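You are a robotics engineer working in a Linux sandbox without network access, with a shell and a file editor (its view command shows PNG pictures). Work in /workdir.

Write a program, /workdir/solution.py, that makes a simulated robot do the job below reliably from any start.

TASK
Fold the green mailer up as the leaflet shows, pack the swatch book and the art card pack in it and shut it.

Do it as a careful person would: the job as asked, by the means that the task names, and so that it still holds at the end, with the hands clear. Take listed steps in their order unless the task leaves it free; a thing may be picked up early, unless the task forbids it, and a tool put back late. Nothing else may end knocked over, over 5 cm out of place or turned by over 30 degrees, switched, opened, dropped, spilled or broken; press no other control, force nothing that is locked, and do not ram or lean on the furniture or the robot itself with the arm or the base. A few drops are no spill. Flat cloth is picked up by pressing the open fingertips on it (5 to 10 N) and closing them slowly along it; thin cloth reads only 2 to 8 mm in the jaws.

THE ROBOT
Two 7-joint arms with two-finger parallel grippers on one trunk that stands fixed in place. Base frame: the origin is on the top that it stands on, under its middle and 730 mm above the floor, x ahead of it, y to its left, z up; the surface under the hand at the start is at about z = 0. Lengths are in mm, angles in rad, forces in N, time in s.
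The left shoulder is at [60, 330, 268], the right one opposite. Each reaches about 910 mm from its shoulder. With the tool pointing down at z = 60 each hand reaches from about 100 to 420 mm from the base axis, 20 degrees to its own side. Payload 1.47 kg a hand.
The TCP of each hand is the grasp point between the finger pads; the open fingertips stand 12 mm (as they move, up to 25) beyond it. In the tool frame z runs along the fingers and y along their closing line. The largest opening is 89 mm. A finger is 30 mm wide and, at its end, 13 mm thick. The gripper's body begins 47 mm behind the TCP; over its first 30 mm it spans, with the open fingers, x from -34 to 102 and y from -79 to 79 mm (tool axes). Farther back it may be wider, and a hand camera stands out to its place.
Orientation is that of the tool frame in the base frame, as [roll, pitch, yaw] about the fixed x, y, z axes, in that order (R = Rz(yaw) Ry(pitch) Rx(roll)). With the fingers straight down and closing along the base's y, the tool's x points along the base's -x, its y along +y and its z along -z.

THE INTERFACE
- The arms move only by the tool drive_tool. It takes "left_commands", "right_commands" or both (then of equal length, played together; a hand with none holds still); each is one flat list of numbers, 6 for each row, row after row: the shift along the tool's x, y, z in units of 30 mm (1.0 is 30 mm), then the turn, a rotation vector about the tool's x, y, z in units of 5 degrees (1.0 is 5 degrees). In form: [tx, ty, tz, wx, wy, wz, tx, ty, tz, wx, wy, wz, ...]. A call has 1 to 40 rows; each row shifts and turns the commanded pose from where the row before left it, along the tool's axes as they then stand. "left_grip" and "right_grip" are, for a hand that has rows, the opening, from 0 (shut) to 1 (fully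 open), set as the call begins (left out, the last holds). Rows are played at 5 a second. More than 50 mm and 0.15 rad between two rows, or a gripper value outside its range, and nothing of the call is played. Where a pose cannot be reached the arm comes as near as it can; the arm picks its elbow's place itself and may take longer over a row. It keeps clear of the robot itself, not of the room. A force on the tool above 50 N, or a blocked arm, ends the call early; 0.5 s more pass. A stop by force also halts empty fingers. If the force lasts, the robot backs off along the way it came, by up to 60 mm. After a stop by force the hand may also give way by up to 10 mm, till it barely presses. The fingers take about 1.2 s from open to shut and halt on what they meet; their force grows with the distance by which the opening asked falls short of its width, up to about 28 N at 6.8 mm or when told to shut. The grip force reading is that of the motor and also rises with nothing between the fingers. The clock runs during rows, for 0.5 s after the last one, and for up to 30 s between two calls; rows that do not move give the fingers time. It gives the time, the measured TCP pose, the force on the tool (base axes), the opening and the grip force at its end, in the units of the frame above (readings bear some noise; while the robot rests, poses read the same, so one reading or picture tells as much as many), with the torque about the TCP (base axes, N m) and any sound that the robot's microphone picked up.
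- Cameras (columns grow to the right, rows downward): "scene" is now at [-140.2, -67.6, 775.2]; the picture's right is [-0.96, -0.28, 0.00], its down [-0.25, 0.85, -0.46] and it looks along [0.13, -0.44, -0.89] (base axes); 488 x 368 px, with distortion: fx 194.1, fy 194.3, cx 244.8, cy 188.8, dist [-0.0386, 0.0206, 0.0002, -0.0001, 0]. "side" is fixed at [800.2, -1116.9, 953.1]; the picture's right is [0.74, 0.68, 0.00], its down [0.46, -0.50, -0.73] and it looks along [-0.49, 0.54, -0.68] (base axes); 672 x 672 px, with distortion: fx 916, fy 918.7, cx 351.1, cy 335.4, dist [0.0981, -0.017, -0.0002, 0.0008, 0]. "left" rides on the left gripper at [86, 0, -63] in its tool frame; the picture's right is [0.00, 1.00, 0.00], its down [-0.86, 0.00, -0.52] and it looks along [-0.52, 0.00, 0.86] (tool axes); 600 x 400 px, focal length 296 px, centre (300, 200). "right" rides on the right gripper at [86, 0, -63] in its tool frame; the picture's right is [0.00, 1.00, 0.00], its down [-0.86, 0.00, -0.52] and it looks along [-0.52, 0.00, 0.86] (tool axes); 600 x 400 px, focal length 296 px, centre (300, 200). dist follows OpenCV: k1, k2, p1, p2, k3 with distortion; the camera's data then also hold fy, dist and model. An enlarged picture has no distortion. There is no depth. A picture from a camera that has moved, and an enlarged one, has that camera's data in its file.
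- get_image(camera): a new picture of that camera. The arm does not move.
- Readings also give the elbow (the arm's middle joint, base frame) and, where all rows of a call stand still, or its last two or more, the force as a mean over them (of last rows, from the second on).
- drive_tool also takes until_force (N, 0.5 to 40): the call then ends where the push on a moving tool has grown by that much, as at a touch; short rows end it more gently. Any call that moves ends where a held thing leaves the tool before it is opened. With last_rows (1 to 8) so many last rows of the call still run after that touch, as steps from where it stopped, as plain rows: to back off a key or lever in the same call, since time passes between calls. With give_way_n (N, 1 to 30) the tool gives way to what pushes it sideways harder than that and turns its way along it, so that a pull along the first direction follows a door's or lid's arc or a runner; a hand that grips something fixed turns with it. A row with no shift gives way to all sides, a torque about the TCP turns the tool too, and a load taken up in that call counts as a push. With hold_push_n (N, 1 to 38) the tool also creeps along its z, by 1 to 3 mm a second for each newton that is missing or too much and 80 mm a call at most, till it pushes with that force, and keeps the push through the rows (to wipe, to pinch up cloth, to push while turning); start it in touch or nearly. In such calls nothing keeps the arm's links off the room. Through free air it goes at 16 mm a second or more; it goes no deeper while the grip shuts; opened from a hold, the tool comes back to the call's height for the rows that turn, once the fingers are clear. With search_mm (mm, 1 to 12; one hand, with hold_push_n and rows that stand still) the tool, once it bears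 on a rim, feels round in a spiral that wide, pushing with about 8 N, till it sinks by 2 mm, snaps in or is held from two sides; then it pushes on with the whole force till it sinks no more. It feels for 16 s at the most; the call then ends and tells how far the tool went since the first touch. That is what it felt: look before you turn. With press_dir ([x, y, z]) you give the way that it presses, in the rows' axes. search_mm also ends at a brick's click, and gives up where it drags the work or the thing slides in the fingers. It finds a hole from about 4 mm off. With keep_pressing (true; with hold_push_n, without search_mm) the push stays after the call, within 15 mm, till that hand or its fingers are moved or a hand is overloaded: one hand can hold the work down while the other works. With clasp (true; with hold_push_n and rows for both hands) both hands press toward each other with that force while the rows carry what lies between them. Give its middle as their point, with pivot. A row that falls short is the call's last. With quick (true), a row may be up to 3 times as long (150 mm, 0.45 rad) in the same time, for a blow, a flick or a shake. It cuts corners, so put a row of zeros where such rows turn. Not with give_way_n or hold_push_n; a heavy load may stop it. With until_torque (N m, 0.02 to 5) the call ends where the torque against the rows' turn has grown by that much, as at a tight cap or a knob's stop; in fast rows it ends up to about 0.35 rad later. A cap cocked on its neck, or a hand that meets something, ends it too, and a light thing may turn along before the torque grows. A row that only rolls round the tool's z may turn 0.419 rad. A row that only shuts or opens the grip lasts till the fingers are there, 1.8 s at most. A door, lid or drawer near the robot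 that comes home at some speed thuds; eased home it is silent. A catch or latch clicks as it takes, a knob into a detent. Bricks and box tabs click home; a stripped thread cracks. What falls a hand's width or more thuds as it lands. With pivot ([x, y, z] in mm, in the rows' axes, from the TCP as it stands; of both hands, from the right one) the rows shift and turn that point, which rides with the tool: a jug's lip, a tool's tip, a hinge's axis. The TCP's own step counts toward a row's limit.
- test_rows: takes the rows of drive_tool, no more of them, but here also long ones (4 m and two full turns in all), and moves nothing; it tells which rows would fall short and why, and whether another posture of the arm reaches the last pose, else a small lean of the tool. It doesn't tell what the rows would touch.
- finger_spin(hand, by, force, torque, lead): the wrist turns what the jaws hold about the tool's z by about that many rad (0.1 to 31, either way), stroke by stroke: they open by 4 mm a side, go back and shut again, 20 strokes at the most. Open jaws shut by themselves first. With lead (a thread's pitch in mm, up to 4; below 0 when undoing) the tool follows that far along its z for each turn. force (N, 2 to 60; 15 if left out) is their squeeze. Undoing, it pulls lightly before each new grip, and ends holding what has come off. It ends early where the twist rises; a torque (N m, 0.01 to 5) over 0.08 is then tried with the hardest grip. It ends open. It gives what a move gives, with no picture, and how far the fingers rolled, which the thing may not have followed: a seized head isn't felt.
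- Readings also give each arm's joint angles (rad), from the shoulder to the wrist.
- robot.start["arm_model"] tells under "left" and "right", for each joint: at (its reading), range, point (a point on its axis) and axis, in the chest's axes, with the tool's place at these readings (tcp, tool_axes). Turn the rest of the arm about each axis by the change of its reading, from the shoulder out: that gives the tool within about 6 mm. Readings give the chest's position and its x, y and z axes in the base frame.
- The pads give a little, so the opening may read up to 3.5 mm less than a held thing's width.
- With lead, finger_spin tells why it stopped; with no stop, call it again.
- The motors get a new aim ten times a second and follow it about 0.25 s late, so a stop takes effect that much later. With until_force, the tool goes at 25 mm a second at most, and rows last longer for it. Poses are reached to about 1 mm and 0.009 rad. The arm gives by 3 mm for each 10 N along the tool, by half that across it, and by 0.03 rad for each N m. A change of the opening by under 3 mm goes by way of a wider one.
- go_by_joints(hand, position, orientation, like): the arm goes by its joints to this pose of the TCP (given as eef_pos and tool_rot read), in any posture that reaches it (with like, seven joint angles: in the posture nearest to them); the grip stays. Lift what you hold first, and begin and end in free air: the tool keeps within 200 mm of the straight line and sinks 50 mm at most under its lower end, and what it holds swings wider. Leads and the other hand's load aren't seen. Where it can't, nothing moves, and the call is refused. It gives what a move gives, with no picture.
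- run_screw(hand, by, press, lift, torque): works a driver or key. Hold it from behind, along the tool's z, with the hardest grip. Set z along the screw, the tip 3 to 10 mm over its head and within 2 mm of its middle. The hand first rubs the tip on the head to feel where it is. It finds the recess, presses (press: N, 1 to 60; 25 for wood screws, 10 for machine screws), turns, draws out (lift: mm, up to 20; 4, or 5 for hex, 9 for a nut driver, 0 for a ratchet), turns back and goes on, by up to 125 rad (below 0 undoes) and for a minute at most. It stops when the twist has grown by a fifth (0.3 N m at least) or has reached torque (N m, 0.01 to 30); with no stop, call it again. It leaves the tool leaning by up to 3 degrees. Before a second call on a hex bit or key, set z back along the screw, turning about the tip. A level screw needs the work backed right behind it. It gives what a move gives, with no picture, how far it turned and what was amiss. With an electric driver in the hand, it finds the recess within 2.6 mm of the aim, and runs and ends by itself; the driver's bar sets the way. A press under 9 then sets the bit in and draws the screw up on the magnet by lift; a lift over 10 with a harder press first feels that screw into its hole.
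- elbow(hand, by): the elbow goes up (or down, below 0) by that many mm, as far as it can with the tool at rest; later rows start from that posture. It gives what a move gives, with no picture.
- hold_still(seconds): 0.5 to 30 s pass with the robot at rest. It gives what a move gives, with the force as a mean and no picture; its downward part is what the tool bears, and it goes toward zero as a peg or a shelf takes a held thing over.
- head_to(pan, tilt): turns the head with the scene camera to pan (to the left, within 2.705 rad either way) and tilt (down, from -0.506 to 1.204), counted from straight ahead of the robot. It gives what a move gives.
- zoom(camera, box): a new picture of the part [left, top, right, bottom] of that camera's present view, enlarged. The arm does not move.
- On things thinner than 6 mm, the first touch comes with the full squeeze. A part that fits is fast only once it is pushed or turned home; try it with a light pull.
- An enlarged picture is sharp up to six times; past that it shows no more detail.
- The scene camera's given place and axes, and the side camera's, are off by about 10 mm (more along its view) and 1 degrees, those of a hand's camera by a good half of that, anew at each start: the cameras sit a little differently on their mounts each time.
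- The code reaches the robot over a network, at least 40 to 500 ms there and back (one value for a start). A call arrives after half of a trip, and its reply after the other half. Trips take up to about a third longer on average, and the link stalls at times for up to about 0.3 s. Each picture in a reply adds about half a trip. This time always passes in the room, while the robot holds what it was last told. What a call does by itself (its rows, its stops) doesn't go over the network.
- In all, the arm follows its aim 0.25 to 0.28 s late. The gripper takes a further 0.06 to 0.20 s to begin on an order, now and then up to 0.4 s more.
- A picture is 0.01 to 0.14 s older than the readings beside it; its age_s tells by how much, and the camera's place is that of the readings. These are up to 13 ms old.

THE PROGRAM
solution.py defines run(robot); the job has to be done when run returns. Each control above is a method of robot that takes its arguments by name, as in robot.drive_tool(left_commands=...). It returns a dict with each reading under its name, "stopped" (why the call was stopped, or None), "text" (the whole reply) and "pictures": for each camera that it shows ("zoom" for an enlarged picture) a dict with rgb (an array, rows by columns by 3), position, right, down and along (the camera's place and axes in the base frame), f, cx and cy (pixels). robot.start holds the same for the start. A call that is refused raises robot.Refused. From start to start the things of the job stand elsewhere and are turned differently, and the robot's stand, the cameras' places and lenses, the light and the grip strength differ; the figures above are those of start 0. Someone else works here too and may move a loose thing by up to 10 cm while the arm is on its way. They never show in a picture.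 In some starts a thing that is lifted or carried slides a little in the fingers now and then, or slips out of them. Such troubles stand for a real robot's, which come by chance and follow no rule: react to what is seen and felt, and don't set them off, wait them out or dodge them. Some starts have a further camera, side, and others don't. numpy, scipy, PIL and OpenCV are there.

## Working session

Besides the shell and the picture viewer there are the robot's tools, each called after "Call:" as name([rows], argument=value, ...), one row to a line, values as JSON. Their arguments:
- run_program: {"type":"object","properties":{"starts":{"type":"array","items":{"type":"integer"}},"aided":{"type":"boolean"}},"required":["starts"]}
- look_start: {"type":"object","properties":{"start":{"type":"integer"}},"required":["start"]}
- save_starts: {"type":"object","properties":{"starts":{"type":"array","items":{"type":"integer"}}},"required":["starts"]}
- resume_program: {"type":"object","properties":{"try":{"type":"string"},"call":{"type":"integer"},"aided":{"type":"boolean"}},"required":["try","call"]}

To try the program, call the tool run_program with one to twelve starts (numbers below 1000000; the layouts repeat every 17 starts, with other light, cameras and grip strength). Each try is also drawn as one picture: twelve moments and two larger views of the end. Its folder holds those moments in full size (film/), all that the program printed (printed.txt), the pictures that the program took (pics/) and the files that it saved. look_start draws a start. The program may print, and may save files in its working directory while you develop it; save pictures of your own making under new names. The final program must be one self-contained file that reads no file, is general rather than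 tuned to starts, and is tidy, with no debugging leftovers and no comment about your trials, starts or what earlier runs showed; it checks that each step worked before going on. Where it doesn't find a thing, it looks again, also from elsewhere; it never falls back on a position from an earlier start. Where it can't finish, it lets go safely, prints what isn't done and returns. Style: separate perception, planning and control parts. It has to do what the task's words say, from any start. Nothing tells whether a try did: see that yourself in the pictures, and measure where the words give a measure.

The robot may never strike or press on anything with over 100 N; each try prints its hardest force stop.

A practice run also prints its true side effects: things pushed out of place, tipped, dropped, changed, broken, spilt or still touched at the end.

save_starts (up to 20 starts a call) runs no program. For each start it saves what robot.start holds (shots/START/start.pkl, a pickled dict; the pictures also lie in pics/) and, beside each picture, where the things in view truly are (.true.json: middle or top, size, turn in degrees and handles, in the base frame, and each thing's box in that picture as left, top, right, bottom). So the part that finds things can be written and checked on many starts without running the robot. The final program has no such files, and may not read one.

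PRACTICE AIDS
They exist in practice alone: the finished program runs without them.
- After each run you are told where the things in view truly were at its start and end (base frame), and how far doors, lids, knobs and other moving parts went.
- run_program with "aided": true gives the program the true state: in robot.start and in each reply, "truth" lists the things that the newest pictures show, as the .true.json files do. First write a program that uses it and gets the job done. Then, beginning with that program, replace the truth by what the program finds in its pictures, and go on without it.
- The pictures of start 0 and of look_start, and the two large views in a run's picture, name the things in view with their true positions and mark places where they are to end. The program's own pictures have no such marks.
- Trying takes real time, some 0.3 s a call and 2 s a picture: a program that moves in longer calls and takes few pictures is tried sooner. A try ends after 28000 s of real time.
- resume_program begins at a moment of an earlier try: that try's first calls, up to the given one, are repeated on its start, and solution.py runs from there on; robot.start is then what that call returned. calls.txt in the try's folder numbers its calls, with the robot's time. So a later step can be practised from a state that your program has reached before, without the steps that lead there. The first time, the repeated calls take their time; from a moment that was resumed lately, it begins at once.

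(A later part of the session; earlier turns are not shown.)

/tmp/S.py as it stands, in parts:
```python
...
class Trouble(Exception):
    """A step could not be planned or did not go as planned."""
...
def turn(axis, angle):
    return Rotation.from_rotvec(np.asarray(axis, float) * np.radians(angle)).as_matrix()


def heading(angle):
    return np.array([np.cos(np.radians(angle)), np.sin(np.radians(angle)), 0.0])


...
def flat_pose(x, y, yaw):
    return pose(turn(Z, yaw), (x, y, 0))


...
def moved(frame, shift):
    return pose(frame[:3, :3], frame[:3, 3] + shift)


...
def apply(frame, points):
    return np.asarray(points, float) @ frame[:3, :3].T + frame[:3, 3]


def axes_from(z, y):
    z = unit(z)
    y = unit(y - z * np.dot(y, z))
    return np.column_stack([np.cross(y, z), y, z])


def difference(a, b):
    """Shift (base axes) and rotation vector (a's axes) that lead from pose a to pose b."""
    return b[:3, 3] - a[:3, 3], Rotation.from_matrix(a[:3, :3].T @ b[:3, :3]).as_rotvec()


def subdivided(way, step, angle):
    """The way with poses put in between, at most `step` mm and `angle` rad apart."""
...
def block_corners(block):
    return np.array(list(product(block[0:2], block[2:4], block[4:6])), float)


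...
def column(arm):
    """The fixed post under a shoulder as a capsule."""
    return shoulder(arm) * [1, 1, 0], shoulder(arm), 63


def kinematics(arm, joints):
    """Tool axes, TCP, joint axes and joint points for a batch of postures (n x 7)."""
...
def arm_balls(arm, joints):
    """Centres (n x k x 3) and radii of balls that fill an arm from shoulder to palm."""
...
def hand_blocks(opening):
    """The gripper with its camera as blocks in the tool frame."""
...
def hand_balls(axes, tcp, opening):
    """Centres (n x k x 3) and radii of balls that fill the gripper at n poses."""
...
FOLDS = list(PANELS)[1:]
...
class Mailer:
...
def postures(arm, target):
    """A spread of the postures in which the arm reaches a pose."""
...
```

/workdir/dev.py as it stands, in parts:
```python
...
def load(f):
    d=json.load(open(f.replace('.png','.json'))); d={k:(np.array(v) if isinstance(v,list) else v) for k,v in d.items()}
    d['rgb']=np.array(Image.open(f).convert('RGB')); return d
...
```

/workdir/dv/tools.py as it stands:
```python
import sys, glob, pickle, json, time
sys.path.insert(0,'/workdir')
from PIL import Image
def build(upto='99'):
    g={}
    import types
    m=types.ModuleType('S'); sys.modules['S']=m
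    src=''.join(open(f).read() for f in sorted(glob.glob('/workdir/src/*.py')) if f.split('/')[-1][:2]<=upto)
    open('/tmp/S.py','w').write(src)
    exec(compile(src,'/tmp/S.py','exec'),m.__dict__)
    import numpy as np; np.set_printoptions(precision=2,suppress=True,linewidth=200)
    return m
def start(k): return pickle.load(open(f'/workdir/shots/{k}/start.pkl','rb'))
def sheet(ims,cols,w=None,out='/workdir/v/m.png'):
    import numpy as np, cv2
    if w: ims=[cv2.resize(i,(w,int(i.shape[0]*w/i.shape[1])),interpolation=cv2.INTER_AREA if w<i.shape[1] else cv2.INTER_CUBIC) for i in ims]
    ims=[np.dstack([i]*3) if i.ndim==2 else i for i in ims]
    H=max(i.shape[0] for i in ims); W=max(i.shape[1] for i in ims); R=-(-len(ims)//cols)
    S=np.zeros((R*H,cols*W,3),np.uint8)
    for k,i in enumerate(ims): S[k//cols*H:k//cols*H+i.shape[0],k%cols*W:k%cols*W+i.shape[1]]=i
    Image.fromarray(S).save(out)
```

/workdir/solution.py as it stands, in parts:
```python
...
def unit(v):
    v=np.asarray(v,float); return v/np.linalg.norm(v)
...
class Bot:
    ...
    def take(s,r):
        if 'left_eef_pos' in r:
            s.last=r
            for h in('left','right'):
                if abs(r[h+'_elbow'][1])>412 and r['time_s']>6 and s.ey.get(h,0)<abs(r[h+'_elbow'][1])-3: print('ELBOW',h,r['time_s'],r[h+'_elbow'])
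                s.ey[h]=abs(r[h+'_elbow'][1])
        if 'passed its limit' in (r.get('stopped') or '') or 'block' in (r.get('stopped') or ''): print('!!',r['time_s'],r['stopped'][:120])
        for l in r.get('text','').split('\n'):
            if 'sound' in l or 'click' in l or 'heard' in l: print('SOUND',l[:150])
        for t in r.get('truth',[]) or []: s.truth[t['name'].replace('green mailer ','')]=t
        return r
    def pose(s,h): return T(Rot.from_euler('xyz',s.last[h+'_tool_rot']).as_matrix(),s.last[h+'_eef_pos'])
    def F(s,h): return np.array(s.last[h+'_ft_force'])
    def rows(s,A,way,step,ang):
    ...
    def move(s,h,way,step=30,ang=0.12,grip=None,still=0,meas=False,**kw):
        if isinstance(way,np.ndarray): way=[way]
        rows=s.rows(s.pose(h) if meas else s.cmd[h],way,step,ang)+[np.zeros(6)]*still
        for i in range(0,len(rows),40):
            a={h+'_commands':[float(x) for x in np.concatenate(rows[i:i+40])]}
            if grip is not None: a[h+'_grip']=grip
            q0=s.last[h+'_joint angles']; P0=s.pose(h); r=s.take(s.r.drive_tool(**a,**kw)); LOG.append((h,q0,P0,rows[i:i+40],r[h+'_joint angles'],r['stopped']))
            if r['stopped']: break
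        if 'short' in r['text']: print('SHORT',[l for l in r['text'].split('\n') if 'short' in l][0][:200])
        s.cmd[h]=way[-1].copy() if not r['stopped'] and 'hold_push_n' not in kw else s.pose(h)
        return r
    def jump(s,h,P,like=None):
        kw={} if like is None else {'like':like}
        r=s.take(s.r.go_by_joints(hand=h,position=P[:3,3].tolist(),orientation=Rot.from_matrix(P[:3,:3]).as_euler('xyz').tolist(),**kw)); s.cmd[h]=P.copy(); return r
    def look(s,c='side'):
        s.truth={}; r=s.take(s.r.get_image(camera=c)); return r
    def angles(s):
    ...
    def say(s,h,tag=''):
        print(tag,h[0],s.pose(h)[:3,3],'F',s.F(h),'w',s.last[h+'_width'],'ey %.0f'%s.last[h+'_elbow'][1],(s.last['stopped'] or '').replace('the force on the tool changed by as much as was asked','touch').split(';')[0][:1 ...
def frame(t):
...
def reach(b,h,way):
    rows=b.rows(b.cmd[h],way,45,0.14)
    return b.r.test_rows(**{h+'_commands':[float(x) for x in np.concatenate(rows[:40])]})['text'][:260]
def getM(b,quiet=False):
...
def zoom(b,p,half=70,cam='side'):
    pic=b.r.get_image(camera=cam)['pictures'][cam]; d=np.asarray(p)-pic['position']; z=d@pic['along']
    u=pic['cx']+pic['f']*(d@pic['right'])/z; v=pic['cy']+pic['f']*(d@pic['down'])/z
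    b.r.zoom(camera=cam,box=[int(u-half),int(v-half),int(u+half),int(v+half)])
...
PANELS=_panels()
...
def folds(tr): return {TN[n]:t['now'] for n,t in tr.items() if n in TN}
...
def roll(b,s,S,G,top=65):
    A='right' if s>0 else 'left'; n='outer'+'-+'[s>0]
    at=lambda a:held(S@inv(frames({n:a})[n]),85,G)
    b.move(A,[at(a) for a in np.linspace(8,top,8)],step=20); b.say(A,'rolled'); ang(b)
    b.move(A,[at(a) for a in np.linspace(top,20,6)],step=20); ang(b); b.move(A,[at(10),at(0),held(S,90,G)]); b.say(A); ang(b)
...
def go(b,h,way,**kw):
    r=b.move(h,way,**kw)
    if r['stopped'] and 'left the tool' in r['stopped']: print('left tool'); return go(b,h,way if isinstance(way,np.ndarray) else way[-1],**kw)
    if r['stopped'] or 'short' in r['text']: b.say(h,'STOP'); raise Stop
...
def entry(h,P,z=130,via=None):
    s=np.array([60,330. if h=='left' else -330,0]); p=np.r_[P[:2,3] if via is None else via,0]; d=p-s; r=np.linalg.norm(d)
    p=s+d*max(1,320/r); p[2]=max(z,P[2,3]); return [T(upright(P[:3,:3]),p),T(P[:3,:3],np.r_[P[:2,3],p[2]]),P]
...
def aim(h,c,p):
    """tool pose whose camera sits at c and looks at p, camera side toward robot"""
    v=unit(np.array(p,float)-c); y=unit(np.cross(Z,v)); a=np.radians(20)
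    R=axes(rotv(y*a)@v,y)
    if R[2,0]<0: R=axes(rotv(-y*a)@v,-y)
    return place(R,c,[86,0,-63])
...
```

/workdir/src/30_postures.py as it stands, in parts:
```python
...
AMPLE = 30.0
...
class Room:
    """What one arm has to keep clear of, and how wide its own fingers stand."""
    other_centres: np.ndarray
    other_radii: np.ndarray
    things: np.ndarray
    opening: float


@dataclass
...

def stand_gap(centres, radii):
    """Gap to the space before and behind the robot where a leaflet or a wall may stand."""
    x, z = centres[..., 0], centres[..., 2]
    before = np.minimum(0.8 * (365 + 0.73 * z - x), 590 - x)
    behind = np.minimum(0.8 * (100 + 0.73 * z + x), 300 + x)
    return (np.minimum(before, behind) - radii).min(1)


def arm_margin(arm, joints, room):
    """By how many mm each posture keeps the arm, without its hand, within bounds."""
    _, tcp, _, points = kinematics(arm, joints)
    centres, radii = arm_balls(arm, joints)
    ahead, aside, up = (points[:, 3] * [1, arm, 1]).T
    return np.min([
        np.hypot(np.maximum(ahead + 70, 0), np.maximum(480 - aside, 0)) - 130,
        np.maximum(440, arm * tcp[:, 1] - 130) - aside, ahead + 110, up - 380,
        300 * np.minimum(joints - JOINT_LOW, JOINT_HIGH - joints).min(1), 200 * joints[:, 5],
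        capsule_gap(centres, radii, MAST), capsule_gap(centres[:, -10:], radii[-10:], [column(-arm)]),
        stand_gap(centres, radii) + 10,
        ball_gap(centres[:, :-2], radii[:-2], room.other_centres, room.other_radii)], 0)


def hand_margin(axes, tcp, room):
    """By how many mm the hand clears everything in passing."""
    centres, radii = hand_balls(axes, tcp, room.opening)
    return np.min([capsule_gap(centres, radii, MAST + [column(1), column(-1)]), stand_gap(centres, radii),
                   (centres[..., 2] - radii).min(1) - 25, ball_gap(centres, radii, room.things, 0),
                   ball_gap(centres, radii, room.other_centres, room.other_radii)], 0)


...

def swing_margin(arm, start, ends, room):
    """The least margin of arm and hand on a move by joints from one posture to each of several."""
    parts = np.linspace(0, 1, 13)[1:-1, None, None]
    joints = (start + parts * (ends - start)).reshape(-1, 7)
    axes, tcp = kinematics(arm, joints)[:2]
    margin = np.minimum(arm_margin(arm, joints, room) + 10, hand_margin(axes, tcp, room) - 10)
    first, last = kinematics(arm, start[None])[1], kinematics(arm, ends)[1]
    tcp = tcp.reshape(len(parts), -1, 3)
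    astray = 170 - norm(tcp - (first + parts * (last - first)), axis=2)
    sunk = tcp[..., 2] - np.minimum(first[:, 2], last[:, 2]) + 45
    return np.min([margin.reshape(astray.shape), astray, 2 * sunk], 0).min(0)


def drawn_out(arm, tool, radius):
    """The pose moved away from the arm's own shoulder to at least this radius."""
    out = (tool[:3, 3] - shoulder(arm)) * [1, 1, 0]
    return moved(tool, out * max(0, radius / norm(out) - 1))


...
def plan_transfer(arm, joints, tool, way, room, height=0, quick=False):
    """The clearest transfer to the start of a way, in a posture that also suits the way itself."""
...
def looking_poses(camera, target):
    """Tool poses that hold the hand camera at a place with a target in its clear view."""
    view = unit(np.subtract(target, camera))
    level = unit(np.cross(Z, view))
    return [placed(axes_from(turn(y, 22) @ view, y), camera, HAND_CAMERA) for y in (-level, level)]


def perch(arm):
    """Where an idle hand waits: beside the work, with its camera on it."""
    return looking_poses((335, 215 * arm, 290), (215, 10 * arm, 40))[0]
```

```bash
cd /workdir; python3 - <<'E'
s=open('src/30_postures.py').read()
old=s[s.index('def swing_margin'):s.index('def drawn_out')]
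new='''def swing_margin(arm, start, ends, room):
    """The least margin of arm and hand on a move by joints from one posture to each of several.

    A start that is already tight is held against the move less and less as it goes."""
    parts = np.linspace(0, 1, 13)[:-1, None, None]
    joints = (start + parts * (ends - start)).reshape(-1, 7)
    axes, tcp = kinematics(arm, joints)[:2]
    first, last = tcp[0], kinematics(arm, ends)[1]
    margins = [arm_margin(arm, joints, room) + 10, hand_margin(axes, tcp, room) - 10]
    margins = np.reshape(margins, (2, len(parts), -1))
    margins[0] += np.maximum(AMPLE - margins[0, 0], 0) * (1 - parts[..., 0])
    tcp = tcp.reshape(len(parts), -1, 3)
    astray = 170 - norm(tcp - (first + parts * (last - first)), axis=2)
    sunk = tcp[..., 2] - np.minimum(first[2], last[:, 2]) + 45
    return np.min([*margins, astray, 2 * sunk], 0)[1:].min(0)


'''
s=s.replace(old,new); open('src/30_postures.py','w').write(s)
E
cat > src/20_views.py <<'E'
# ======================================================================================
# Perception: pictures
# ======================================================================================

GREEN = 0.045


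def small_motion(vector):
    """A shift in mm and a rotation vector in degrees as a pose."""
    return pose(Rotation.from_rotvec(np.radians(vector[3:])).as_matrix(), vector[:3])


def sample(image, pixels):
    """The image's values at any array of pixel places; nan outside it."""
    flat = pixels.reshape(-1, 2).astype(np.float32)
    padded = np.vstack([flat, np.zeros((-len(flat) % 256 or 256, 2), np.float32)]).reshape(-1, 256, 2)
    values = cv2.remap(image, padded, None, cv2.INTER_LINEAR, borderMode=cv2.BORDER_CONSTANT,
                       borderValue=(np.nan,) * 4)
    return values.reshape(-1, *image.shape[2:])[:len(flat)].reshape(pixels.shape[:-1] + image.shape[2:])


def fill(image, polygon, value=1):
    cv2.fillPoly(image, [np.round(np.clip(polygon, -5000, 5000) * 16).astype(np.int32)], value, shift=4)


class View:
    """One picture without distortion, with its camera's place and what of the robot stands in it."""

    def __init__(self, camera, picture, mounts, balls, blocks):
        self.camera, self.mounts = camera, mounts
        self.rgb = np.asarray(picture["rgb"], np.float32)
        self.stated = pose(np.column_stack([picture[k] for k in ("right", "down", "along")]), picture["position"])
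        self.focal, self.middle = picture["f"], np.array([picture["cx"], picture["cy"]]) - 0.5
        self.refresh()
        red, green, blue = cv2.split(cv2.GaussianBlur(self.rgb, (0, 0), 0.8))
        self.green = (green - np.maximum(red, blue)) / (red + green + blue + 40)
        self.robot_depth = self.draw_robot(balls, blocks)

    def refresh(self):
        """Takes over what is known by now of how the camera sits on its mount."""
        self.frame = self.stated @ small_motion(self.mounts[self.camera])

    @property
    def place(self):
        return self.frame[:3, 3]

    @property
    def shape(self):
        return self.rgb.shape[:2]

    def local(self, points):
        return (points - self.place) @ self.frame[:3, :3]

    def project(self, points):
        local = self.local(points)
        return local[..., :2] / np.maximum(local[..., 2:], 5) * self.focal + self.middle

    def on_level(self, pixels, height):
        """Where the rays through pixels meet a level plane."""
        flat = (np.asarray(pixels, float) - self.middle) / self.focal
        rays = np.concatenate([flat, np.ones_like(flat[..., :1])], -1) @ self.frame[:3, :3].T
        return self.place + rays * (height - self.place[2]) / np.minimum(rays[..., 2:], -1e-3)

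    def shows(self, points):
        pixels = self.project(points)
        return ((pixels > 2) & (pixels < np.array(self.shape[::-1]) - 3)).all(-1) & (self.local(points)[..., 2] > 40)

    def draw_robot(self, balls, blocks):
        """For each pixel, how far off the nearest part of the robot is that may cover it."""
        ring = np.array([heading(a) for a in range(0, 360, 30)])
        shapes = list(blocks)
        for centre, radius in zip(*balls):
            ray = centre - self.place
            if norm(ray) > radius + 40:
                shapes.append(centre + 1.12 * (radius + 4) * ring @ axes_from(ray, [0.1, 0.7, 0.7] * np.ones(3)).T)
        depth = np.full(self.shape, np.inf, np.float32)
        for shape in sorted(shapes, key=lambda points: -norm(points.mean(0) - self.place)):
            if self.local(shape)[:, 2].min() > 8:
                hull = cv2.convexHull(self.project(shape).astype(np.float32))[:, 0]
                fill(depth, hull, float(norm(shape.mean(0) - self.place)))
        return cv2.erode(depth, np.ones((9, 9), np.uint8))

    def evidence(self, point, covers=()):
        """+1 where the picture is green, -1 where it is not, 0 where things near `point` may be hidden."""
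        out = np.where(self.robot_depth < norm(point - self.place) + 130, 0, -1).astype(np.float32)
        for corners in covers:
            fill(out, cv2.convexHull(self.project(corners).astype(np.float32))[:, 0], 0)
        out[self.green > GREEN] = 1
        return out


E
cat > src/22_mailer_sight.py <<'E'
# ======================================================================================
# Perception: the mailer
# ======================================================================================

def find_blank(views):
    """The flat blank from its green outline anywhere on the table, and the share of it that shows."""
    step, half = 6.0, 54
    xs, ys = np.arange(-380, 760, step), np.arange(-1000, 1000, step)
    grid = np.stack([*np.meshgrid(xs, ys), np.full((len(ys), len(xs)), CARD)], -1)
    votes = np.zeros(grid.shape[:2], np.float32)
    for view in views:
        votes += np.nan_to_num(sample(view.evidence(np.array([600.0, 0, -200])), view.project(grid))) * view.shows(grid)
    votes = np.clip(votes, -1, 1)
    best = (-np.inf, None)
    for yaw in range(0, 360, 4):
        shape = np.zeros((2 * half + 1,) * 2, np.float32)
        for panel in PANELS.values():
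            fill(shape, panel.outline @ turn(Z, yaw)[:2, :2].T / step + half)
        rim = cv2.dilate(shape, np.ones((9, 9), np.uint8)) - shape
        scores = cv2.matchTemplate(votes, shape - rim * 0.7, cv2.TM_CCORR) / (shape.sum() + 0.7 * rim.sum())
        row, col = np.unravel_index(scores.argmax(), scores.shape)
        if scores[row, col] > best[0]:
            best = (scores[row, col], flat_pose(xs[col + half], ys[row + half], yaw))
    return Mailer(best[1]), best[0]


def rim_points(panel, step=4.0):
    """Points along a panel's outline, and for each a point 1 mm further along."""
    points, ahead = [], []
    for a, b in zip(panel.outline, np.roll(panel.outline, -1, 0)):
        n = int(norm(b - a) / step)
        for k in np.arange(1, n) / max(n, 1):
            points.append(a + k * (b - a))
            ahead.append(points[-1] + unit(b - a))
    return np.array([points, ahead])


RIMS = {name: rim_points(panel) for name, panel in PANELS.items()}


def lineage(name):
    """A panel's fold and the folds that carry it."""
    return [name] + lineage(PANELS[name].parent) if PANELS[name].parent else []


def facing(view, frame, flat):
    """Points of a panel on the face that the view sees, and +1 if that is the inner face."""
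    inner = (view.place - frame[:3, 3]) @ frame[:3, 2] > CARD / 2
    return flat @ frame[:3, :2].T + frame[:3, 3] + frame[:3, 2] * CARD * inner, 1 if inner else -1


def silhouette(view, frames, shrink=1, canvas=None):
    if canvas is None:
        canvas = np.zeros([n // shrink for n in view.shape], np.float32)
    for name, frame in frames.items():
        fill(canvas, (view.project(facing(view, frame, PANELS[name].outline)[0]) + 0.5) / shrink - 0.5)
    return canvas


def outline_in_view(view, frames):
    """The rim points at which green should end in the picture: places, pixels, normals, panels."""
    found = []
    for index, (name, frame) in enumerate(frames.items()):
        points, sense = facing(view, frame, RIMS[name])
        pixels = view.project(points)
        along = pixels[1] - pixels[0]
        normals = sense * np.column_stack([-along[:, 1], along[:, 0]]) / (norm(along, axis=1)[:, None] + 1e-9)
        found.append((points[0], pixels[0], normals, np.full(len(normals), index)))
    points, pixels, normals, panels = (np.concatenate(part) for part in zip(*found))
    cover = sample(silhouette(view, frames), pixels[:, None] + normals[:, None] * [[-2.5], [2.5], [5]])
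    keep = view.shows(points) & (cover[:, 0] > 0.9) & (cover[:, 1:] < 0.1).all(1)
    return points[keep], pixels[keep], normals[keep], panels[keep]


def green_edges(view, evidence, pixels, normals, reach):
    """How far along each normal green really ends, within `reach` pixels; nan where it does not show."""
    offsets = np.arange(-reach - 3.0, reach + 3.5)
    profile = np.nan_to_num(sample(evidence, pixels[:, None] + normals[:, None] * offsets[:, None]))
    inside = (profile[:, :-5] > 0.5) & (profile[:, 1:-4] > 0.5) & (profile[:, 2:-3] > 0)
    outside = (profile[:, 3:-2] <= 0) & (profile[:, 4:-1] < -0.5) & (profile[:, 5:] < -0.5)
    places = offsets[2:-3] + 0.5
    distance = np.where(inside & outside, np.abs(places), np.inf)
    rough = places[distance.argmin(1)]
    fine = rough[:, None] + np.arange(-2.5, 2.6, 0.5)
    red = sample(view.rgb, pixels[:, None] + normals[:, None] * fine[..., None])[..., 0]
    rise = np.maximum(np.nan_to_num(np.diff(red, axis=1)), 0) ** 2 + 0.5
    exact = (rise * (fine[:, 1:] - 0.25)).sum(1) / rise.sum(1)
    return np.where(np.isfinite(distance.min(1)), exact, np.nan)


def edge_effects(view, mailer, frames, points, normals, panels):
    """Pixels that each edge moves along its normal per unit of pose, of folds and of the camera's seat."""
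    local = view.local(points)
    slope = np.column_stack([normals, -(normals * local[:, :2]).sum(1) / local[:, 2]]) * view.focal / local[:, 2:]
    pull = slope @ view.frame[:3, :3].T

    def turning(axis, through):
        return np.radians((pull * np.cross(axis, points - through)).sum(1))

    columns = [pull[:, 0], pull[:, 1], turning(Z, mailer.centre)]
    for name in FOLDS:
        carried = np.array([name in lineage(other) for other in PANELS])[panels]
        columns.append(carried * turning(frames[name][:3, :3] @ PANELS[name].axis,
                                         apply(frames[name], PANELS[name].hinge)))
    return np.column_stack(columns), np.hstack([-slope, np.radians(np.cross(slope, local))])


def fit_mailer(views, guess, doubt, covers=(), reaches=(16, 12, 8, 6, 4, 3), seat_doubt=None):
    """Pulls a guess onto the green edges in the views.

    `doubt` is how far off x, y, yaw and each fold may be. With `seat_doubt`, which tells the
    same for each camera's seat on its mount, the seats are corrected too."""
    cameras = list(seat_doubt or ())
    mounts = views[0].mounts
    first = np.concatenate([[*guess.centre[:2], guess.yaw], [guess.folds[name] for name in FOLDS]]
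                           + [mounts[camera] for camera in cameras])
    spread = np.concatenate([doubt] + [seat_doubt[camera] for camera in cameras])
    evidence = [view.evidence(guess.centre, covers) for view in views]
    state, mailer, own = first.copy(), guess, len(doubt)
    for reach in reaches:
        frames = mailer.frames()
        normal, pull = np.diag(spread ** -2.0), (first - state) / spread ** 2
        for view, seen in zip(views, evidence):
            points, pixels, normals, panels = outline_in_view(view, frames)
            miss = green_edges(view, seen, pixels, normals, reach)
            ok = np.isfinite(miss)
            effects = np.zeros((ok.sum(), len(state)))
            effects[:, :own], seat = edge_effects(view, mailer, frames, points[ok], normals[ok], panels[ok])
            if view.camera in cameras:
                at = own + 6 * cameras.index(view.camera)
                effects[:, at:at + 6] = seat
            weights = 0.25 / (1 + (3 * miss[ok] / reach) ** 2)
            normal += effects.T @ (effects * weights[:, None])
            pull += effects.T @ (weights * miss[ok])
        state += np.linalg.solve(normal, pull)
        mailer = Mailer(flat_pose(*state[:3]), dict(zip(FOLDS, state[3:own])))
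        for k, camera in enumerate(cameras):
            mounts[camera] = state[own + 6 * k:own + 6 * k + 6].copy()
        for view in views:
            view.refresh()
    return mailer


E
cat > src/40_body.py <<'E'
# ======================================================================================
# Control: the robot's body
# ======================================================================================

HEAD_TILT = 1.1


class Body:
    """The robot's controls in terms of poses, and its cameras in terms of views."""

    def __init__(self, robot):
        self.robot, self.reading = robot, robot.start
        self.aim = {arm: self.tool(arm) for arm in ARM_NAME}
        self.trail = {arm: [] for arm in ARM_NAME}
        self.mounts = {camera: np.zeros(6) for camera in ("scene", *ARM_NAME.values())}
        self.head_view, self.head_pan = None, None
        self.clicks = 0

    def call(self, control, **arguments):
        try:
            reply = getattr(self.robot, control)(**arguments)
        except self.robot.Refused as refusal:
            raise Trouble(f"{control} was refused: {refusal}") from None
        if "left_eef_pos" in reply:
            self.reading = reply
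        self.clicks += sum(line.count("click") for line in reply["text"].splitlines() if line.startswith("heard"))
        return reply

    def read(self, arm, name):
        return np.array(self.reading[f"{ARM_NAME[arm]}_{name}"], float)

    def tool(self, arm):
        return pose(Rotation.from_euler("xyz", self.read(arm, "tool_rot")).as_matrix(), self.read(arm, "eef_pos"))

    def joints(self, arm):
        return self.read(arm, "joint angles")

    def force(self, arm):
        return self.read(arm, "ft_force")

    def opening(self, arm):
        return float(np.clip(self.read(arm, "width"), 0, FULL_OPENING))

    def rows(self, poses):
        steps = [difference(a, b) for a, b in zip(poses, poses[1:])]
        return [float(n) for a, (shift, spin) in zip(poses, steps)
                for n in (*(shift @ a[:3, :3] / 30), *(np.degrees(spin) / 5))]

    def reaches(self, arm, way):
        rows = self.rows(subdivided([self.aim[arm]] + way, 48, 0.145)[:41])
        return "short" not in self.call("test_rows", **{f"{ARM_NAME[arm]}_commands": rows})["text"]

    def move(self, arm, way, step=30, opening=None, rest=0, **options):
        """Drives along a way, then rests for some rows. Tells whether a touch that was asked for ended it."""
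        way = [way] if isinstance(way, np.ndarray) else list(way)
        name = ARM_NAME[arm]
        if opening is not None:
            options[f"{name}_grip"] = float(np.clip(opening / FULL_OPENING, 0, 1))
        ahead = subdivided([self.aim[arm]] + way, step, 0.12)[1:] + way[-1:] * rest
        for _ in range(6 + len(ahead) // 40):
            part, ahead = ahead[:40], ahead[40:]
            reply = self.call("drive_tool", **{f"{name}_commands": self.rows([self.aim[arm]] + part)}, **options)
            stopped = reply["stopped"] or ""
            if stopped or "short" in reply["text"]:
                done = self.resume_from_stop(arm, part, bool(stopped))
                if "as was asked" in stopped:
                    return True
                if "left the tool" not in stopped:
                    raise Trouble(stopped or f"the {name} hand fell short")
                ahead = subdivided([self.aim[arm], part[done]], step, 0.12)[1:] + part[done + 1:] + ahead
            else:
                self.trail[arm] += part
                self.aim[arm] = self.tool(arm) if "hold_push_n" in options else part[-1]
            if not ahead:
                return False
        raise Trouble(f"the {name} hand was stopped again and again")

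    def resume_from_stop(self, arm, part, both):
        """After a stop the commanded pose is the measured one. Tells which row had been reached."""
        for each in ARM_NAME if both else [arm]:
            self.aim[each] = self.tool(each)
        done = int(np.argmin([norm(shift) + 100 * norm(spin)
                              for shift, spin in (difference(self.aim[arm], row) for row in part)]))
        self.trail[arm] += part[:done]
        return done

    def shift(self, arm, by, **options):
        return self.move(arm, moved(self.aim[arm], by), **options)

    def touch(self, arm, by, force):
        return self.shift(arm, by, step=3, until_force=force)

    def grip(self, arm, opening):
        rest = 2 + int(abs(self.opening(arm) - opening) / 14)
        self.move(arm, self.aim[arm], opening=opening, rest=rest)

    def swing(self, arm, target, joints):
        reply = self.call("go_by_joints", hand=ARM_NAME[arm], position=target[:3, 3].tolist(), like=joints.tolist(),
                          orientation=Rotation.from_matrix(target[:3, :3]).as_euler("xyz").tolist())
        self.aim[arm] = self.tool(arm) if reply["stopped"] else target
        self.trail[arm] = [self.aim[arm]]
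        if reply["stopped"]:
            raise Trouble(reply["stopped"])

    def balls(self, arm):
        """Centres and radii of the balls that fill an arm and its hand as they stand."""
        tool = self.tool(arm)[None]
        parts = arm_balls(arm, self.joints(arm)[None]), hand_balls(tool[:, :3, :3], tool[:, :3, 3], self.opening(arm))
        return np.vstack([centres[0] for centres, _ in parts]), np.concatenate([radii for _, radii in parts])

    def view(self, camera, picture):
        centres, radii, blocks = [], [], []
        for arm in ARM_NAME:
            arm_centres, arm_radii = arm_balls(arm, self.joints(arm)[None])
            shown = len(arm_radii) - 6 * (camera == ARM_NAME[arm])
            centres += list(arm_centres[0, :shown])
            radii += list(arm_radii[:shown])
            blocks += [apply(self.tool(arm), block_corners(block + np.tile([-2, 2], 3)))
                       for block in hand_blocks(self.opening(arm))]
        for a, b, radius in MAST + [column(1), column(-1)]:
            line = np.linspace(a, b, int(1.5 * norm(b - a) / radius) + 2)
            centres += list(line)
            radii += [radius] * len(line)
        return View(camera, picture, self.mounts, (centres, radii), blocks)

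    def hand_view(self, arm):
        name = ARM_NAME[arm]
        return self.view(name, self.call("get_image", camera=name)["pictures"][name])

    def head_zoom(self, point, radius, pan=0.0):
        """An enlarged picture from the head of the space round a point."""
        if pan != self.head_pan:
            self.call("head_to", pan=pan, tilt=HEAD_TILT)
            self.head_view = self.view("scene", self.call("get_image", camera="scene")["pictures"]["scene"])
            self.head_pan = pan
        whole = self.head_view
        size = np.array(whole.shape[::-1])
        half = size / size[1] * whole.focal * radius / whole.local(np.asarray(point, float))[2]
        half = np.minimum(half, size / 2)
        middle = np.clip(whole.project(np.asarray(point, float)), half, size - half)
        box = [int(n) for n in (*(middle - half), *(middle + half))]
        return self.view("scene", self.call("zoom", camera="scene", box=box)["pictures"]["zoom"])


E
cat > dv/job_survey.py <<'E'
import pickle
def goto(b,arm,target):
    room=Room(*b.balls(-arm),np.array([[0,0,-500.]]),b.opening(arm))
    T=max((plan_transfer(arm,b.joints(arm),b.aim[arm],[t],room) for t in target),key=lambda t:t.margin); print(arm,round(T.margin),len(T.exit),len(T.entry),T.joints.round(2))
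    if T.margin<0: raise Trouble('no way')
    if T.exit: b.move(arm,T.exit)
    b.swing(arm,T.entry[0],T.joints); b.move(arm,T.entry[1:])
def run(robot):
    b=Body(robot); V=[]; tr={}
    raw=b.view
    def view(camera,picture):
        V.append(dict(camera=camera,picture=picture,reading={k:v for k,v in b.reading.items() if k not in('pictures','text')})); return raw(camera,picture)
    b.view=view
    for arm in sorted((1,-1),key=lambda a:abs(b.tool(a)[1,3])): goto(b,arm,[perch(arm)])
    for pan,y in((0.9,480),(-0.9,-480),(0.0,0)): b.head_zoom((160,y,0),330,pan)
    for arm in(1,-1): b.hand_view(arm)
    for arm in(1,-1):
        goto(b,arm,looking_poses((300,390*arm,340),(140,600*arm,0))); b.hand_view(arm); goto(b,arm,[perch(arm)])
    pickle.dump(V,open('views.pkl','wb'))
E
cat > mk <<'E'
cat src/*.py "$@" > solution.py
E
sh mk dv/job_survey.py; python3 -c "import solution"
```

```text
(no output)
```

Call:
run_program(starts=[15])

```text
start 15: the program ran to its end; ended at 40 s after 25 calls; force stops 0; side effects: none; picture: runs/067_start15/film.png
truly, at the start (base frame, mm): green mailer middle [228.0, 437.0, 2.0], turned 77.0 degrees; swatch book middle [38.0, 677.0, 9.0], turned -161.0 degrees; green mailer inside top [224.0, 438.0, 3.0], turned 77.0 degrees; art card pack middle [88.0, 101.0, 9.0], turned 91.0 degrees; green mailer right lid wing middle [88.0, 572.0, 2.0], turned to 0.0 degrees (shut 90.0, open 0.0); green mailer right back ear middle [172.0, 562.0, 2.0], turned to 0.0 degrees (shut 90.0, open 0.0); green mailer left front ear middle [284.0, 312.0, 2.0], turned to -0.0 degrees (shut 90.0, open 0.0); green mailer right inner wall middle [271.0, 618.0, 2.0], turned to 0.0 degrees (shut 90.0, open 0.0); green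 mailer right wall top middle [263.0, 586.0, 2.0], turned to 0.0 degrees (shut 90.0, open 0.0); green mailer tuck flap middle [-12.0, 494.0, 2.0], turned to -0.0 degrees (shut 90.0, open 0.0); green mailer lid middle [65.0, 475.0, 2.0], turned to -0.0 degrees (shut 90.0, open 0.0); green mailer right outer wall middle [256.0, 553.0, 2.0], turned to -0.0 degrees (shut 90.0, open 0.0); green mailer left inner wall middle [185.0, 256.0, 2.0], turned to 0.0 degrees (shut 90.0, open 0.0); green mailer left wall top middle [193.0, 288.0, 2.0], turned to 0.0 degrees (shut 90.0, open 0.0); green mailer back wall middle [146.0, 456.0, 2.0], turned to -0.0 degrees (shut 90.0, open 0.0)
truly, at the end (base frame, mm): green mailer middle [228.0, 437.0, 2.0], turned 77.0 degrees; swatch book middle [38.0, 677.0, 9.0], turned -161.0 degrees; green mailer inside top [224.0, 438.0, 3.0], turned 77.0 degrees; art card pack middle [88.0, 101.0, 9.0], turned 91.0 degrees; green mailer left front ear middle [284.0, 312.0, 2.0], turned to -0.0 degrees (shut 90.0, open 0.0); green mailer left inner wall middle [185.0, 256.0, 2.0], turned to 0.0 degrees (shut 90.0, open 0.0); green mailer left wall top middle [193.0, 288.0, 2.0], turned to 0.0 degrees (shut 90.0, open 0.0); green mailer left outer wall middle [201.0, 321.0, 2.0], turned to -0.0 degrees (shut 90.0, open 0.0); green mailer front wall middle [310.0, 418.0, 2.0], turned to 0.0 degrees (shut 90.0, open 0.0); green mailer left back ear middle [122.0, 350.0, 2.0], turned to 0.0 degrees (shut 90.0, open 0.0); mailer leaflet middle [474.0, 472.0, 133.0], turned -85.0 degrees; green mailer back wall middle [146.0, 456.0, 2.0], turned to -0.0 degrees (shut 90.0, open 0.0); green mailer right front ear middle [334.0, 524.0, 2.0], turned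 to -0.0 degrees (shut 90.0, open 0.0); green mailer left lid wing middle [42.0, 379.0, 2.0], turned to 0.0 degrees (shut 90.0, open 0.0); green mailer right outer wall middle [256.0, 553.0, 2.0], turned to -0.0 degrees (shut 90.0, open 0.0); green mailer lid middle [65.0, 475.0, 2.0], turned to -0.0 degrees (shut 90.0, open 0.0)
truly, parts that move: green mailer right lid wing turns from 90 (shut) to 0 (open) degrees: 0 at the start, 0 to 0 on the way, 0 at the end; green mailer right back ear turns from 90 (shut) to 0 (open) degrees: 0 at the start, 0 to 0 on the way, 0 at the end; green mailer left front ear turns from 90 (shut) to 0 (open) degrees: -0 at the start, -0 to -0 on the way, -0 at the end; green mailer right inner wall turns from 90 (shut) to 0 (open) degrees: 0 at the start, 0 to 0 on the way, 0 at the end; green mailer right wall top turns from 90 (shut) to 0 (open) degrees: 0 at the start, 0 to 0 on the way, 0 at the end; green mailer tuck flap turns from 90 (shut) to 0 (open) degrees: -0 at the start, -0 to -0 on the way, -0 at the end; green mailer lid turns from 90 (shut) to 0 (open) degrees: -0 at the start, -0 to -0 on the way, -0 at the end; green mailer right outer wall turns from 90 (shut) to 0 (open) degrees: -0 at the start, -0 to -0 on the way, -0 at the end
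-1 24 0 2 [-1.84 -0.58  1.55  2.37  1.01  2.05 -2.91]
1 22 0 2 [-1.83 -0.36  1.6   2.39  0.93  1.88 -2.81]
1 28 0 2 [-0.75 -0.9   0.24  2.53 -0.09  1.51 -1.51]
1 29 0 2 [-0.17  0.01  0.    2.43  0.78  1.63 -2.62]
-1 28 0 2 [-0.75 -0.9   0.24  2.53 -0.09  1.51 -1.51]
-1 29 0 2 [-0.17  0.01  0.    2.43  0.78  1.63 -2.62]
```

```bash
cd /workdir; cat >> dv/tools.py <<'E'
class Fake:
    def __init__(s,r): s.start=r
def views(S,f):
    out=[]; b=None
    for v in pickle.load(open(f,'rb')):
        b=b or S.Body(Fake(v['reading'])); b.reading=v['reading']; out.append(b.view(v['camera'],v['picture']))
    return out
def draw(S,v,m=None,mask=True):
    import numpy as np, cv2
    im=v.rgb.astype(np.uint8).copy()
    if mask:
        for M,col in(((v.robot_depth<1e4),(255,0,255)),(v.green>S.GREEN,(255,255,0))):
            cv2.drawContours(im,cv2.findContours(M.astype(np.uint8),cv2.RETR_LIST,cv2.CHAIN_APPROX_NONE)[0],-1,col,1)
    if m is not None:
        for n,F in m.frames().items():
            cv2.polylines(im,[np.round(v.project(S.facing(v,F,S.PANELS[n].outline)[0])*16).astype(np.int32)],True,(255,0,0),1,cv2.LINE_AA,4)
    return im
E
cat > t1.py <<'E'
from dv.tools import *
S=build(); from S import *
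V=views(S,'runs/067_start15/views.pkl'); H=[V[1],V[3],V[5]]
t=time.time(); m,sc=find_blank(H); print(m.centre,m.yaw,sc,time.time()-t)
doubt=np.r_[30,30,8,[0.01]*len(FOLDS)]
t=time.time(); m=fit_mailer(H,m,doubt); print(m.centre,m.yaw,time.time()-t)
sheet([draw(S,v,m) for v in H+V[6:]],3,520)
E
python3 t1.py
```

```text
[220. 428.   0.] 76.0 0.4927289 0.3115875720977783
[220.68 426.35   0.  ] 76.57337105749826 0.11511039733886719
```

View /workdir/v/m.png

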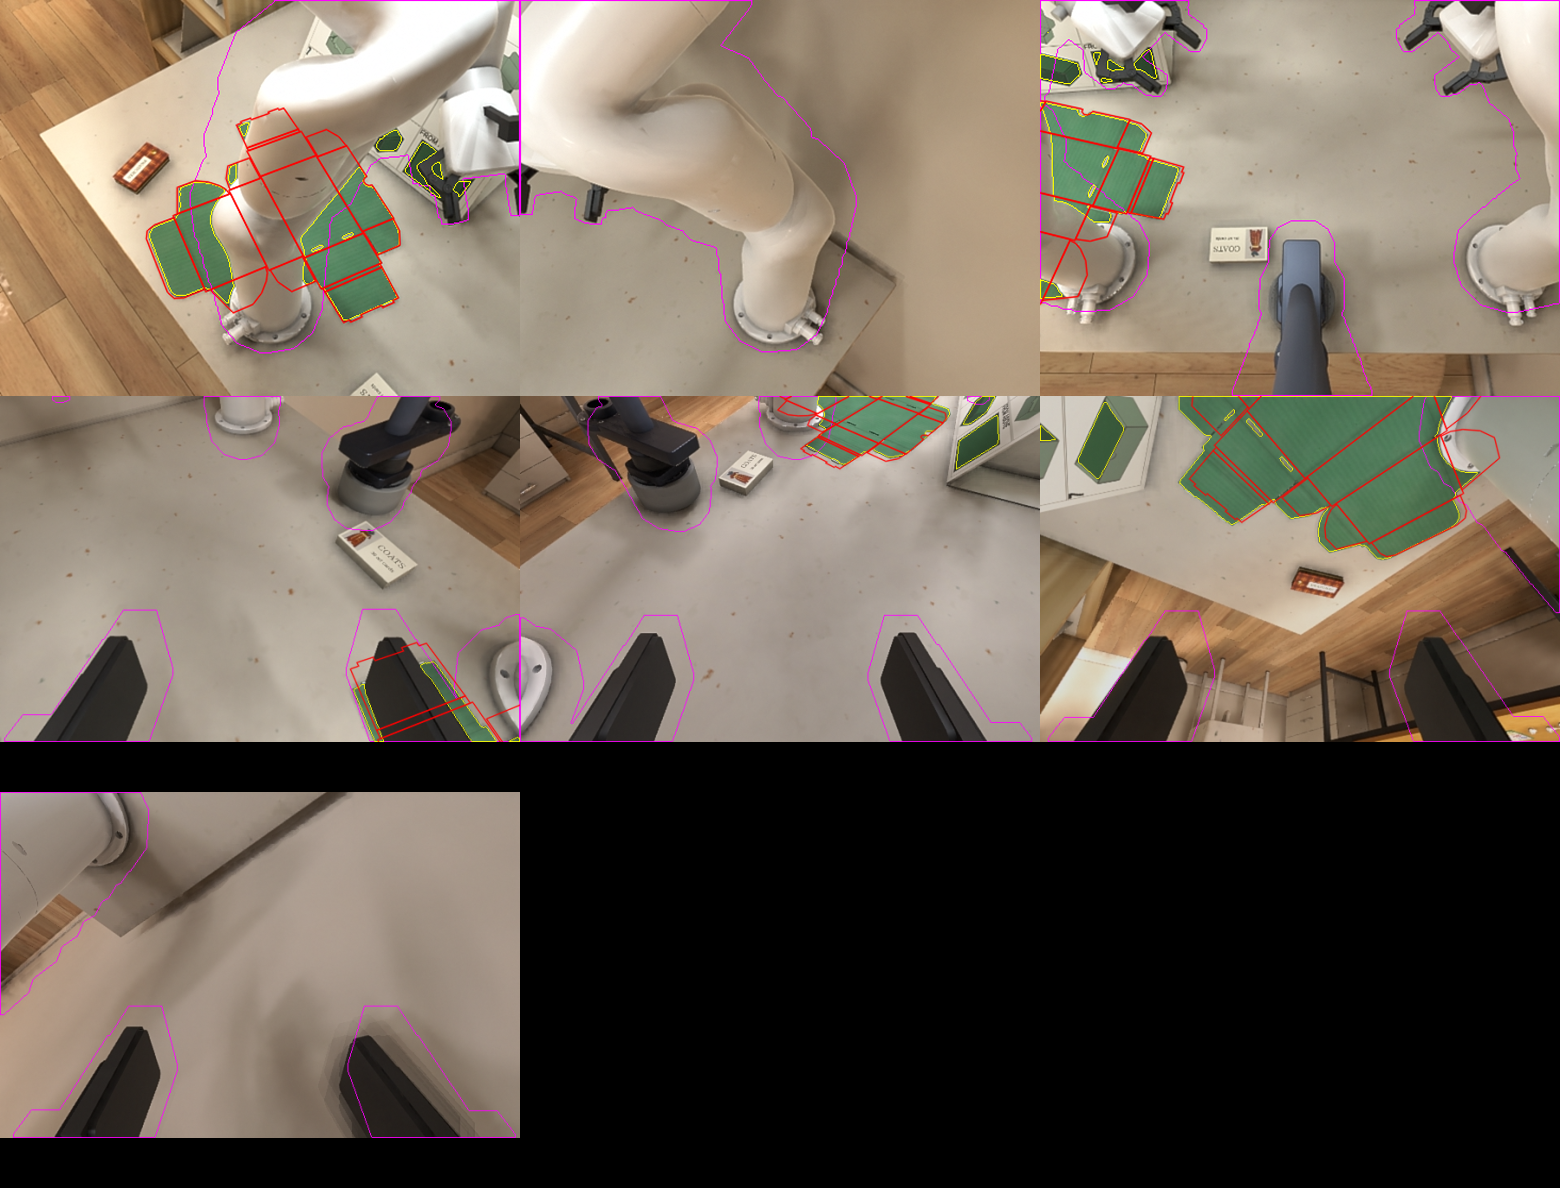

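```bash
cd /workdir; cat > t2.py <<'E'
from dv.tools import *
S=build(); from S import *
V=views(S,'runs/067_start15/views.pkl')
k=600/520
print(V[-1].on_level(np.array([[122,936-792],[345,0]])*k,0))
print(V[3].on_level(np.array([[895-520,282],[835-520,235]])*488/520,0))
E
python3 t2.py; python3 - <<'E'
s=open('/workdir/src/30_postures.py').read()
s=s.replace('''    """What one arm has to keep clear of, and how wide its own fingers stand."""
''','''    """What one arm has to keep clear of, how far to its side there is room, and its own opening."""
''').replace('''    things: np.ndarray
    opening: float
''','''    things: np.ndarray
    width: float
    opening: float
''')
s=s.replace('''def stand_gap(centres, radii):
    """Gap to the space before and behind the robot where a leaflet or a wall may stand."""
    x, z = centres[..., 0], centres[..., 2]
''','''def stand_gap(centres, radii, room):
    """Gap to the space round the robot's own patch of table, where a leaflet or a wall may stand."""
    x, y, z = np.moveaxis(centres, -1, 0)
''').replace("return (np.minimum(before, behind) - radii).min(1)","return (np.min([before, behind, room.width - np.abs(y)], 0) - radii).min(1)").replace('stand_gap(centres, radii) + 10','stand_gap(centres, radii, room) + 10').replace('column(-1)]), stand_gap(centres, radii),','column(-1)]),\n                   stand_gap(centres, radii, room),')
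open('/workdir/src/30_postures.py','w').write(s)
E
cat > dv/job_survey.py <<'E'
import pickle
def goto(b,arm,target):
    room=Room(*b.balls(-arm),np.array([[0,0,-500.]]),b.width[arm],b.opening(arm))
    T=max((plan_transfer(arm,b.joints(arm),b.aim[arm],[t],room) for t in target),key=lambda t:t.margin); print(arm,round(T.margin),len(T.exit),len(T.entry),T.joints.round(2))
    if T.margin<-5: raise Trouble('no way')
    if T.exit: b.move(arm,T.exit)
    b.swing(arm,T.entry[0],T.joints); b.move(arm,T.entry[1:])
def run(robot):
    b=Body(robot); V=[]; tr={}
    b.width={a:max(490,(np.abs(b.balls(a)[0][:,1])+b.balls(a)[1]).max()+20) for a in(1,-1)}
    raw=b.view
    def view(camera,picture):
        V.append(dict(camera=camera,picture=picture,reading={k:v for k,v in b.reading.items() if k not in('pictures','text')})); return raw(camera,picture)
    b.view=view
    for arm in sorted((1,-1),key=lambda a:abs(b.tool(a)[1,3])): goto(b,arm,[perch(arm)])
    for pan,y in((0.9,480),(-0.9,-480),(0.0,0)): b.head_zoom((160,y,0),330,pan)
    for arm in(1,-1): b.hand_view(arm)
    b.width={1:490,-1:490}
    for arm in(1,-1):
        goto(b,arm,looking_poses((310,330*arm,340),(150,570*arm,0))); b.hand_view(arm); goto(b,arm,[perch(arm)])
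    pickle.dump(V,open('views.pkl','wb'))
E
sh mk dv/job_survey.py; cat > t1.py <<'E'
from dv.tools import *
S=build(); from S import *
Q=np.array([-0.17,0.01,0.,2.43,0.78,1.63,-2.62])
def room(arm,q,things=None,op=89,w=490):
    c,r=arm_balls(-arm,q[None]); ax,p=kinematics(-arm,q[None])[:2]; c2,r2=hand_balls(ax,p,89)
    return Room(np.vstack([c[0],c2[0]]),np.r_[r,r2],np.array([[0,0,-500.]]) if things is None else things,w,op)
arm=1; print(arm_margin(1,Q[None],room(1,Q)))
for t in looking_poses((310,330*arm,340),(150,570*arm,0)):
    T=plan_transfer(arm,Q,perch(arm),[t],room(arm,Q)); print(round(T.margin,1),len(T.exit),len(T.entry),T.joints,t[:3,3])
E
python3 t1.py
```

```text
[[ -67.2  -474.35    0.  ]
 [ 327.54 -487.86    0.  ]]
[[ -70.92 -470.8     0.  ]
 [  51.26 -482.49    0.  ]]
[34.62]
24.3 0 2 [ 0.25 -0.04  0.21  2.29 -0.48  1.88  2.71] [301.22 343.16 234.57]
28.0 0 2 [-0.78 -0.98  0.43  2.51  0.04  1.59 -1.51] [253.73 414.4  307.21]
```

```bash
cd /workdir; cat > t1.py <<'E'
from dv.tools import *
S=build(); from S import *
for cam in((335,215,290),(335,190,290),(330,170,300),(320,170,310),(340,160,290)):
  for v in(0,1):
    P=looking_poses(cam,(215,10,40))[v]; Q=postures(1,P); c,r=arm_balls(1,Q); e=(c[...,1]+r).max(1); x=(c[...,0]+r).max(1); k=np.argmin(e+10*abs(Q[:,2])); print(cam,v,P[:3,3],e[k].round(),x[k].round(),Q[k],np.argmax(c[k,:,1]+r))
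E
python3 t1.py
```

```text
(335, 215, 290) 0 [324.02 196.25 185.63] 449.0 485.0 [-1.84 -0.58  1.55  2.37  1.01  2.05 -2.91] 19
(335, 215, 290) 1 [282.9  126.   262.97] 327.0 375.0 [-0.63 -0.95  0.75  2.45  0.87  1.74  0.87] 1
(335, 190, 290) 0 [325.65 175.98 184.73] 422.0 495.0 [-1.74 -0.56  1.54  2.36  1.01  2.   -2.87] 19
(335, 190, 290) 1 [278.56 105.34 258.2 ] 333.0 369.0 [-0.56 -0.93  0.79  2.43  0.87  1.69  0.91] 2
(330, 170, 300) 0 [324.16 161.88 193.86] 402.0 495.0 [-1.58 -0.53  1.44  2.36  1.    1.95 -2.81] 19
(330, 170, 300) 1 [271.94  89.22 261.68] 339.0 356.0 [-0.49 -0.93  0.81  2.4   0.84  1.66  0.97] 2
(320, 170, 310) 0 [316.37 164.47 203.6 ] 404.0 478.0 [-1.43 -0.55  1.27  2.41  1.    1.94 -2.76] 19
(320, 170, 310) 1 [266.12  87.89 268.52] 340.0 344.0 [-0.46 -0.97  0.79  2.4   0.83  1.66  1.03] 2
(340, 160, 290) 0 [332.61 151.13 184.02] 387.0 517.0 [ 1.44  0.57 -1.55  2.28  1.02  1.98 -2.85] 19
(340, 160, 290) 1 [275.96  83.16 253.13] 340.0 366.0 [-0.5  -0.89  0.85  2.39  0.84  1.63  0.91] 2
```

```bash
cd /workdir; sed -i 's/looking_poses((335, 215 \* arm, 290), (215, 10 \* arm, 40))/looking_poses((335, 180 * arm, 295), (215, 10 * arm, 40))/' src/30_postures.py; sed -i 's/max(490,/max(465,/; s/b.width={1:490,-1:490}/b.width={1:465,-1:465}/; s/(310,330\*arm,340),(150,570\*arm,0)/(310,300*arm,340),(150,570*arm,0)/; s/print(arm,round(T.margin),len(T.exit),len(T.entry),T.joints.round(2))/print(round(T.margin),end=" ")/' dv/job_survey.py; sh mk dv/job_survey.py
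```

```text
(no output)
```

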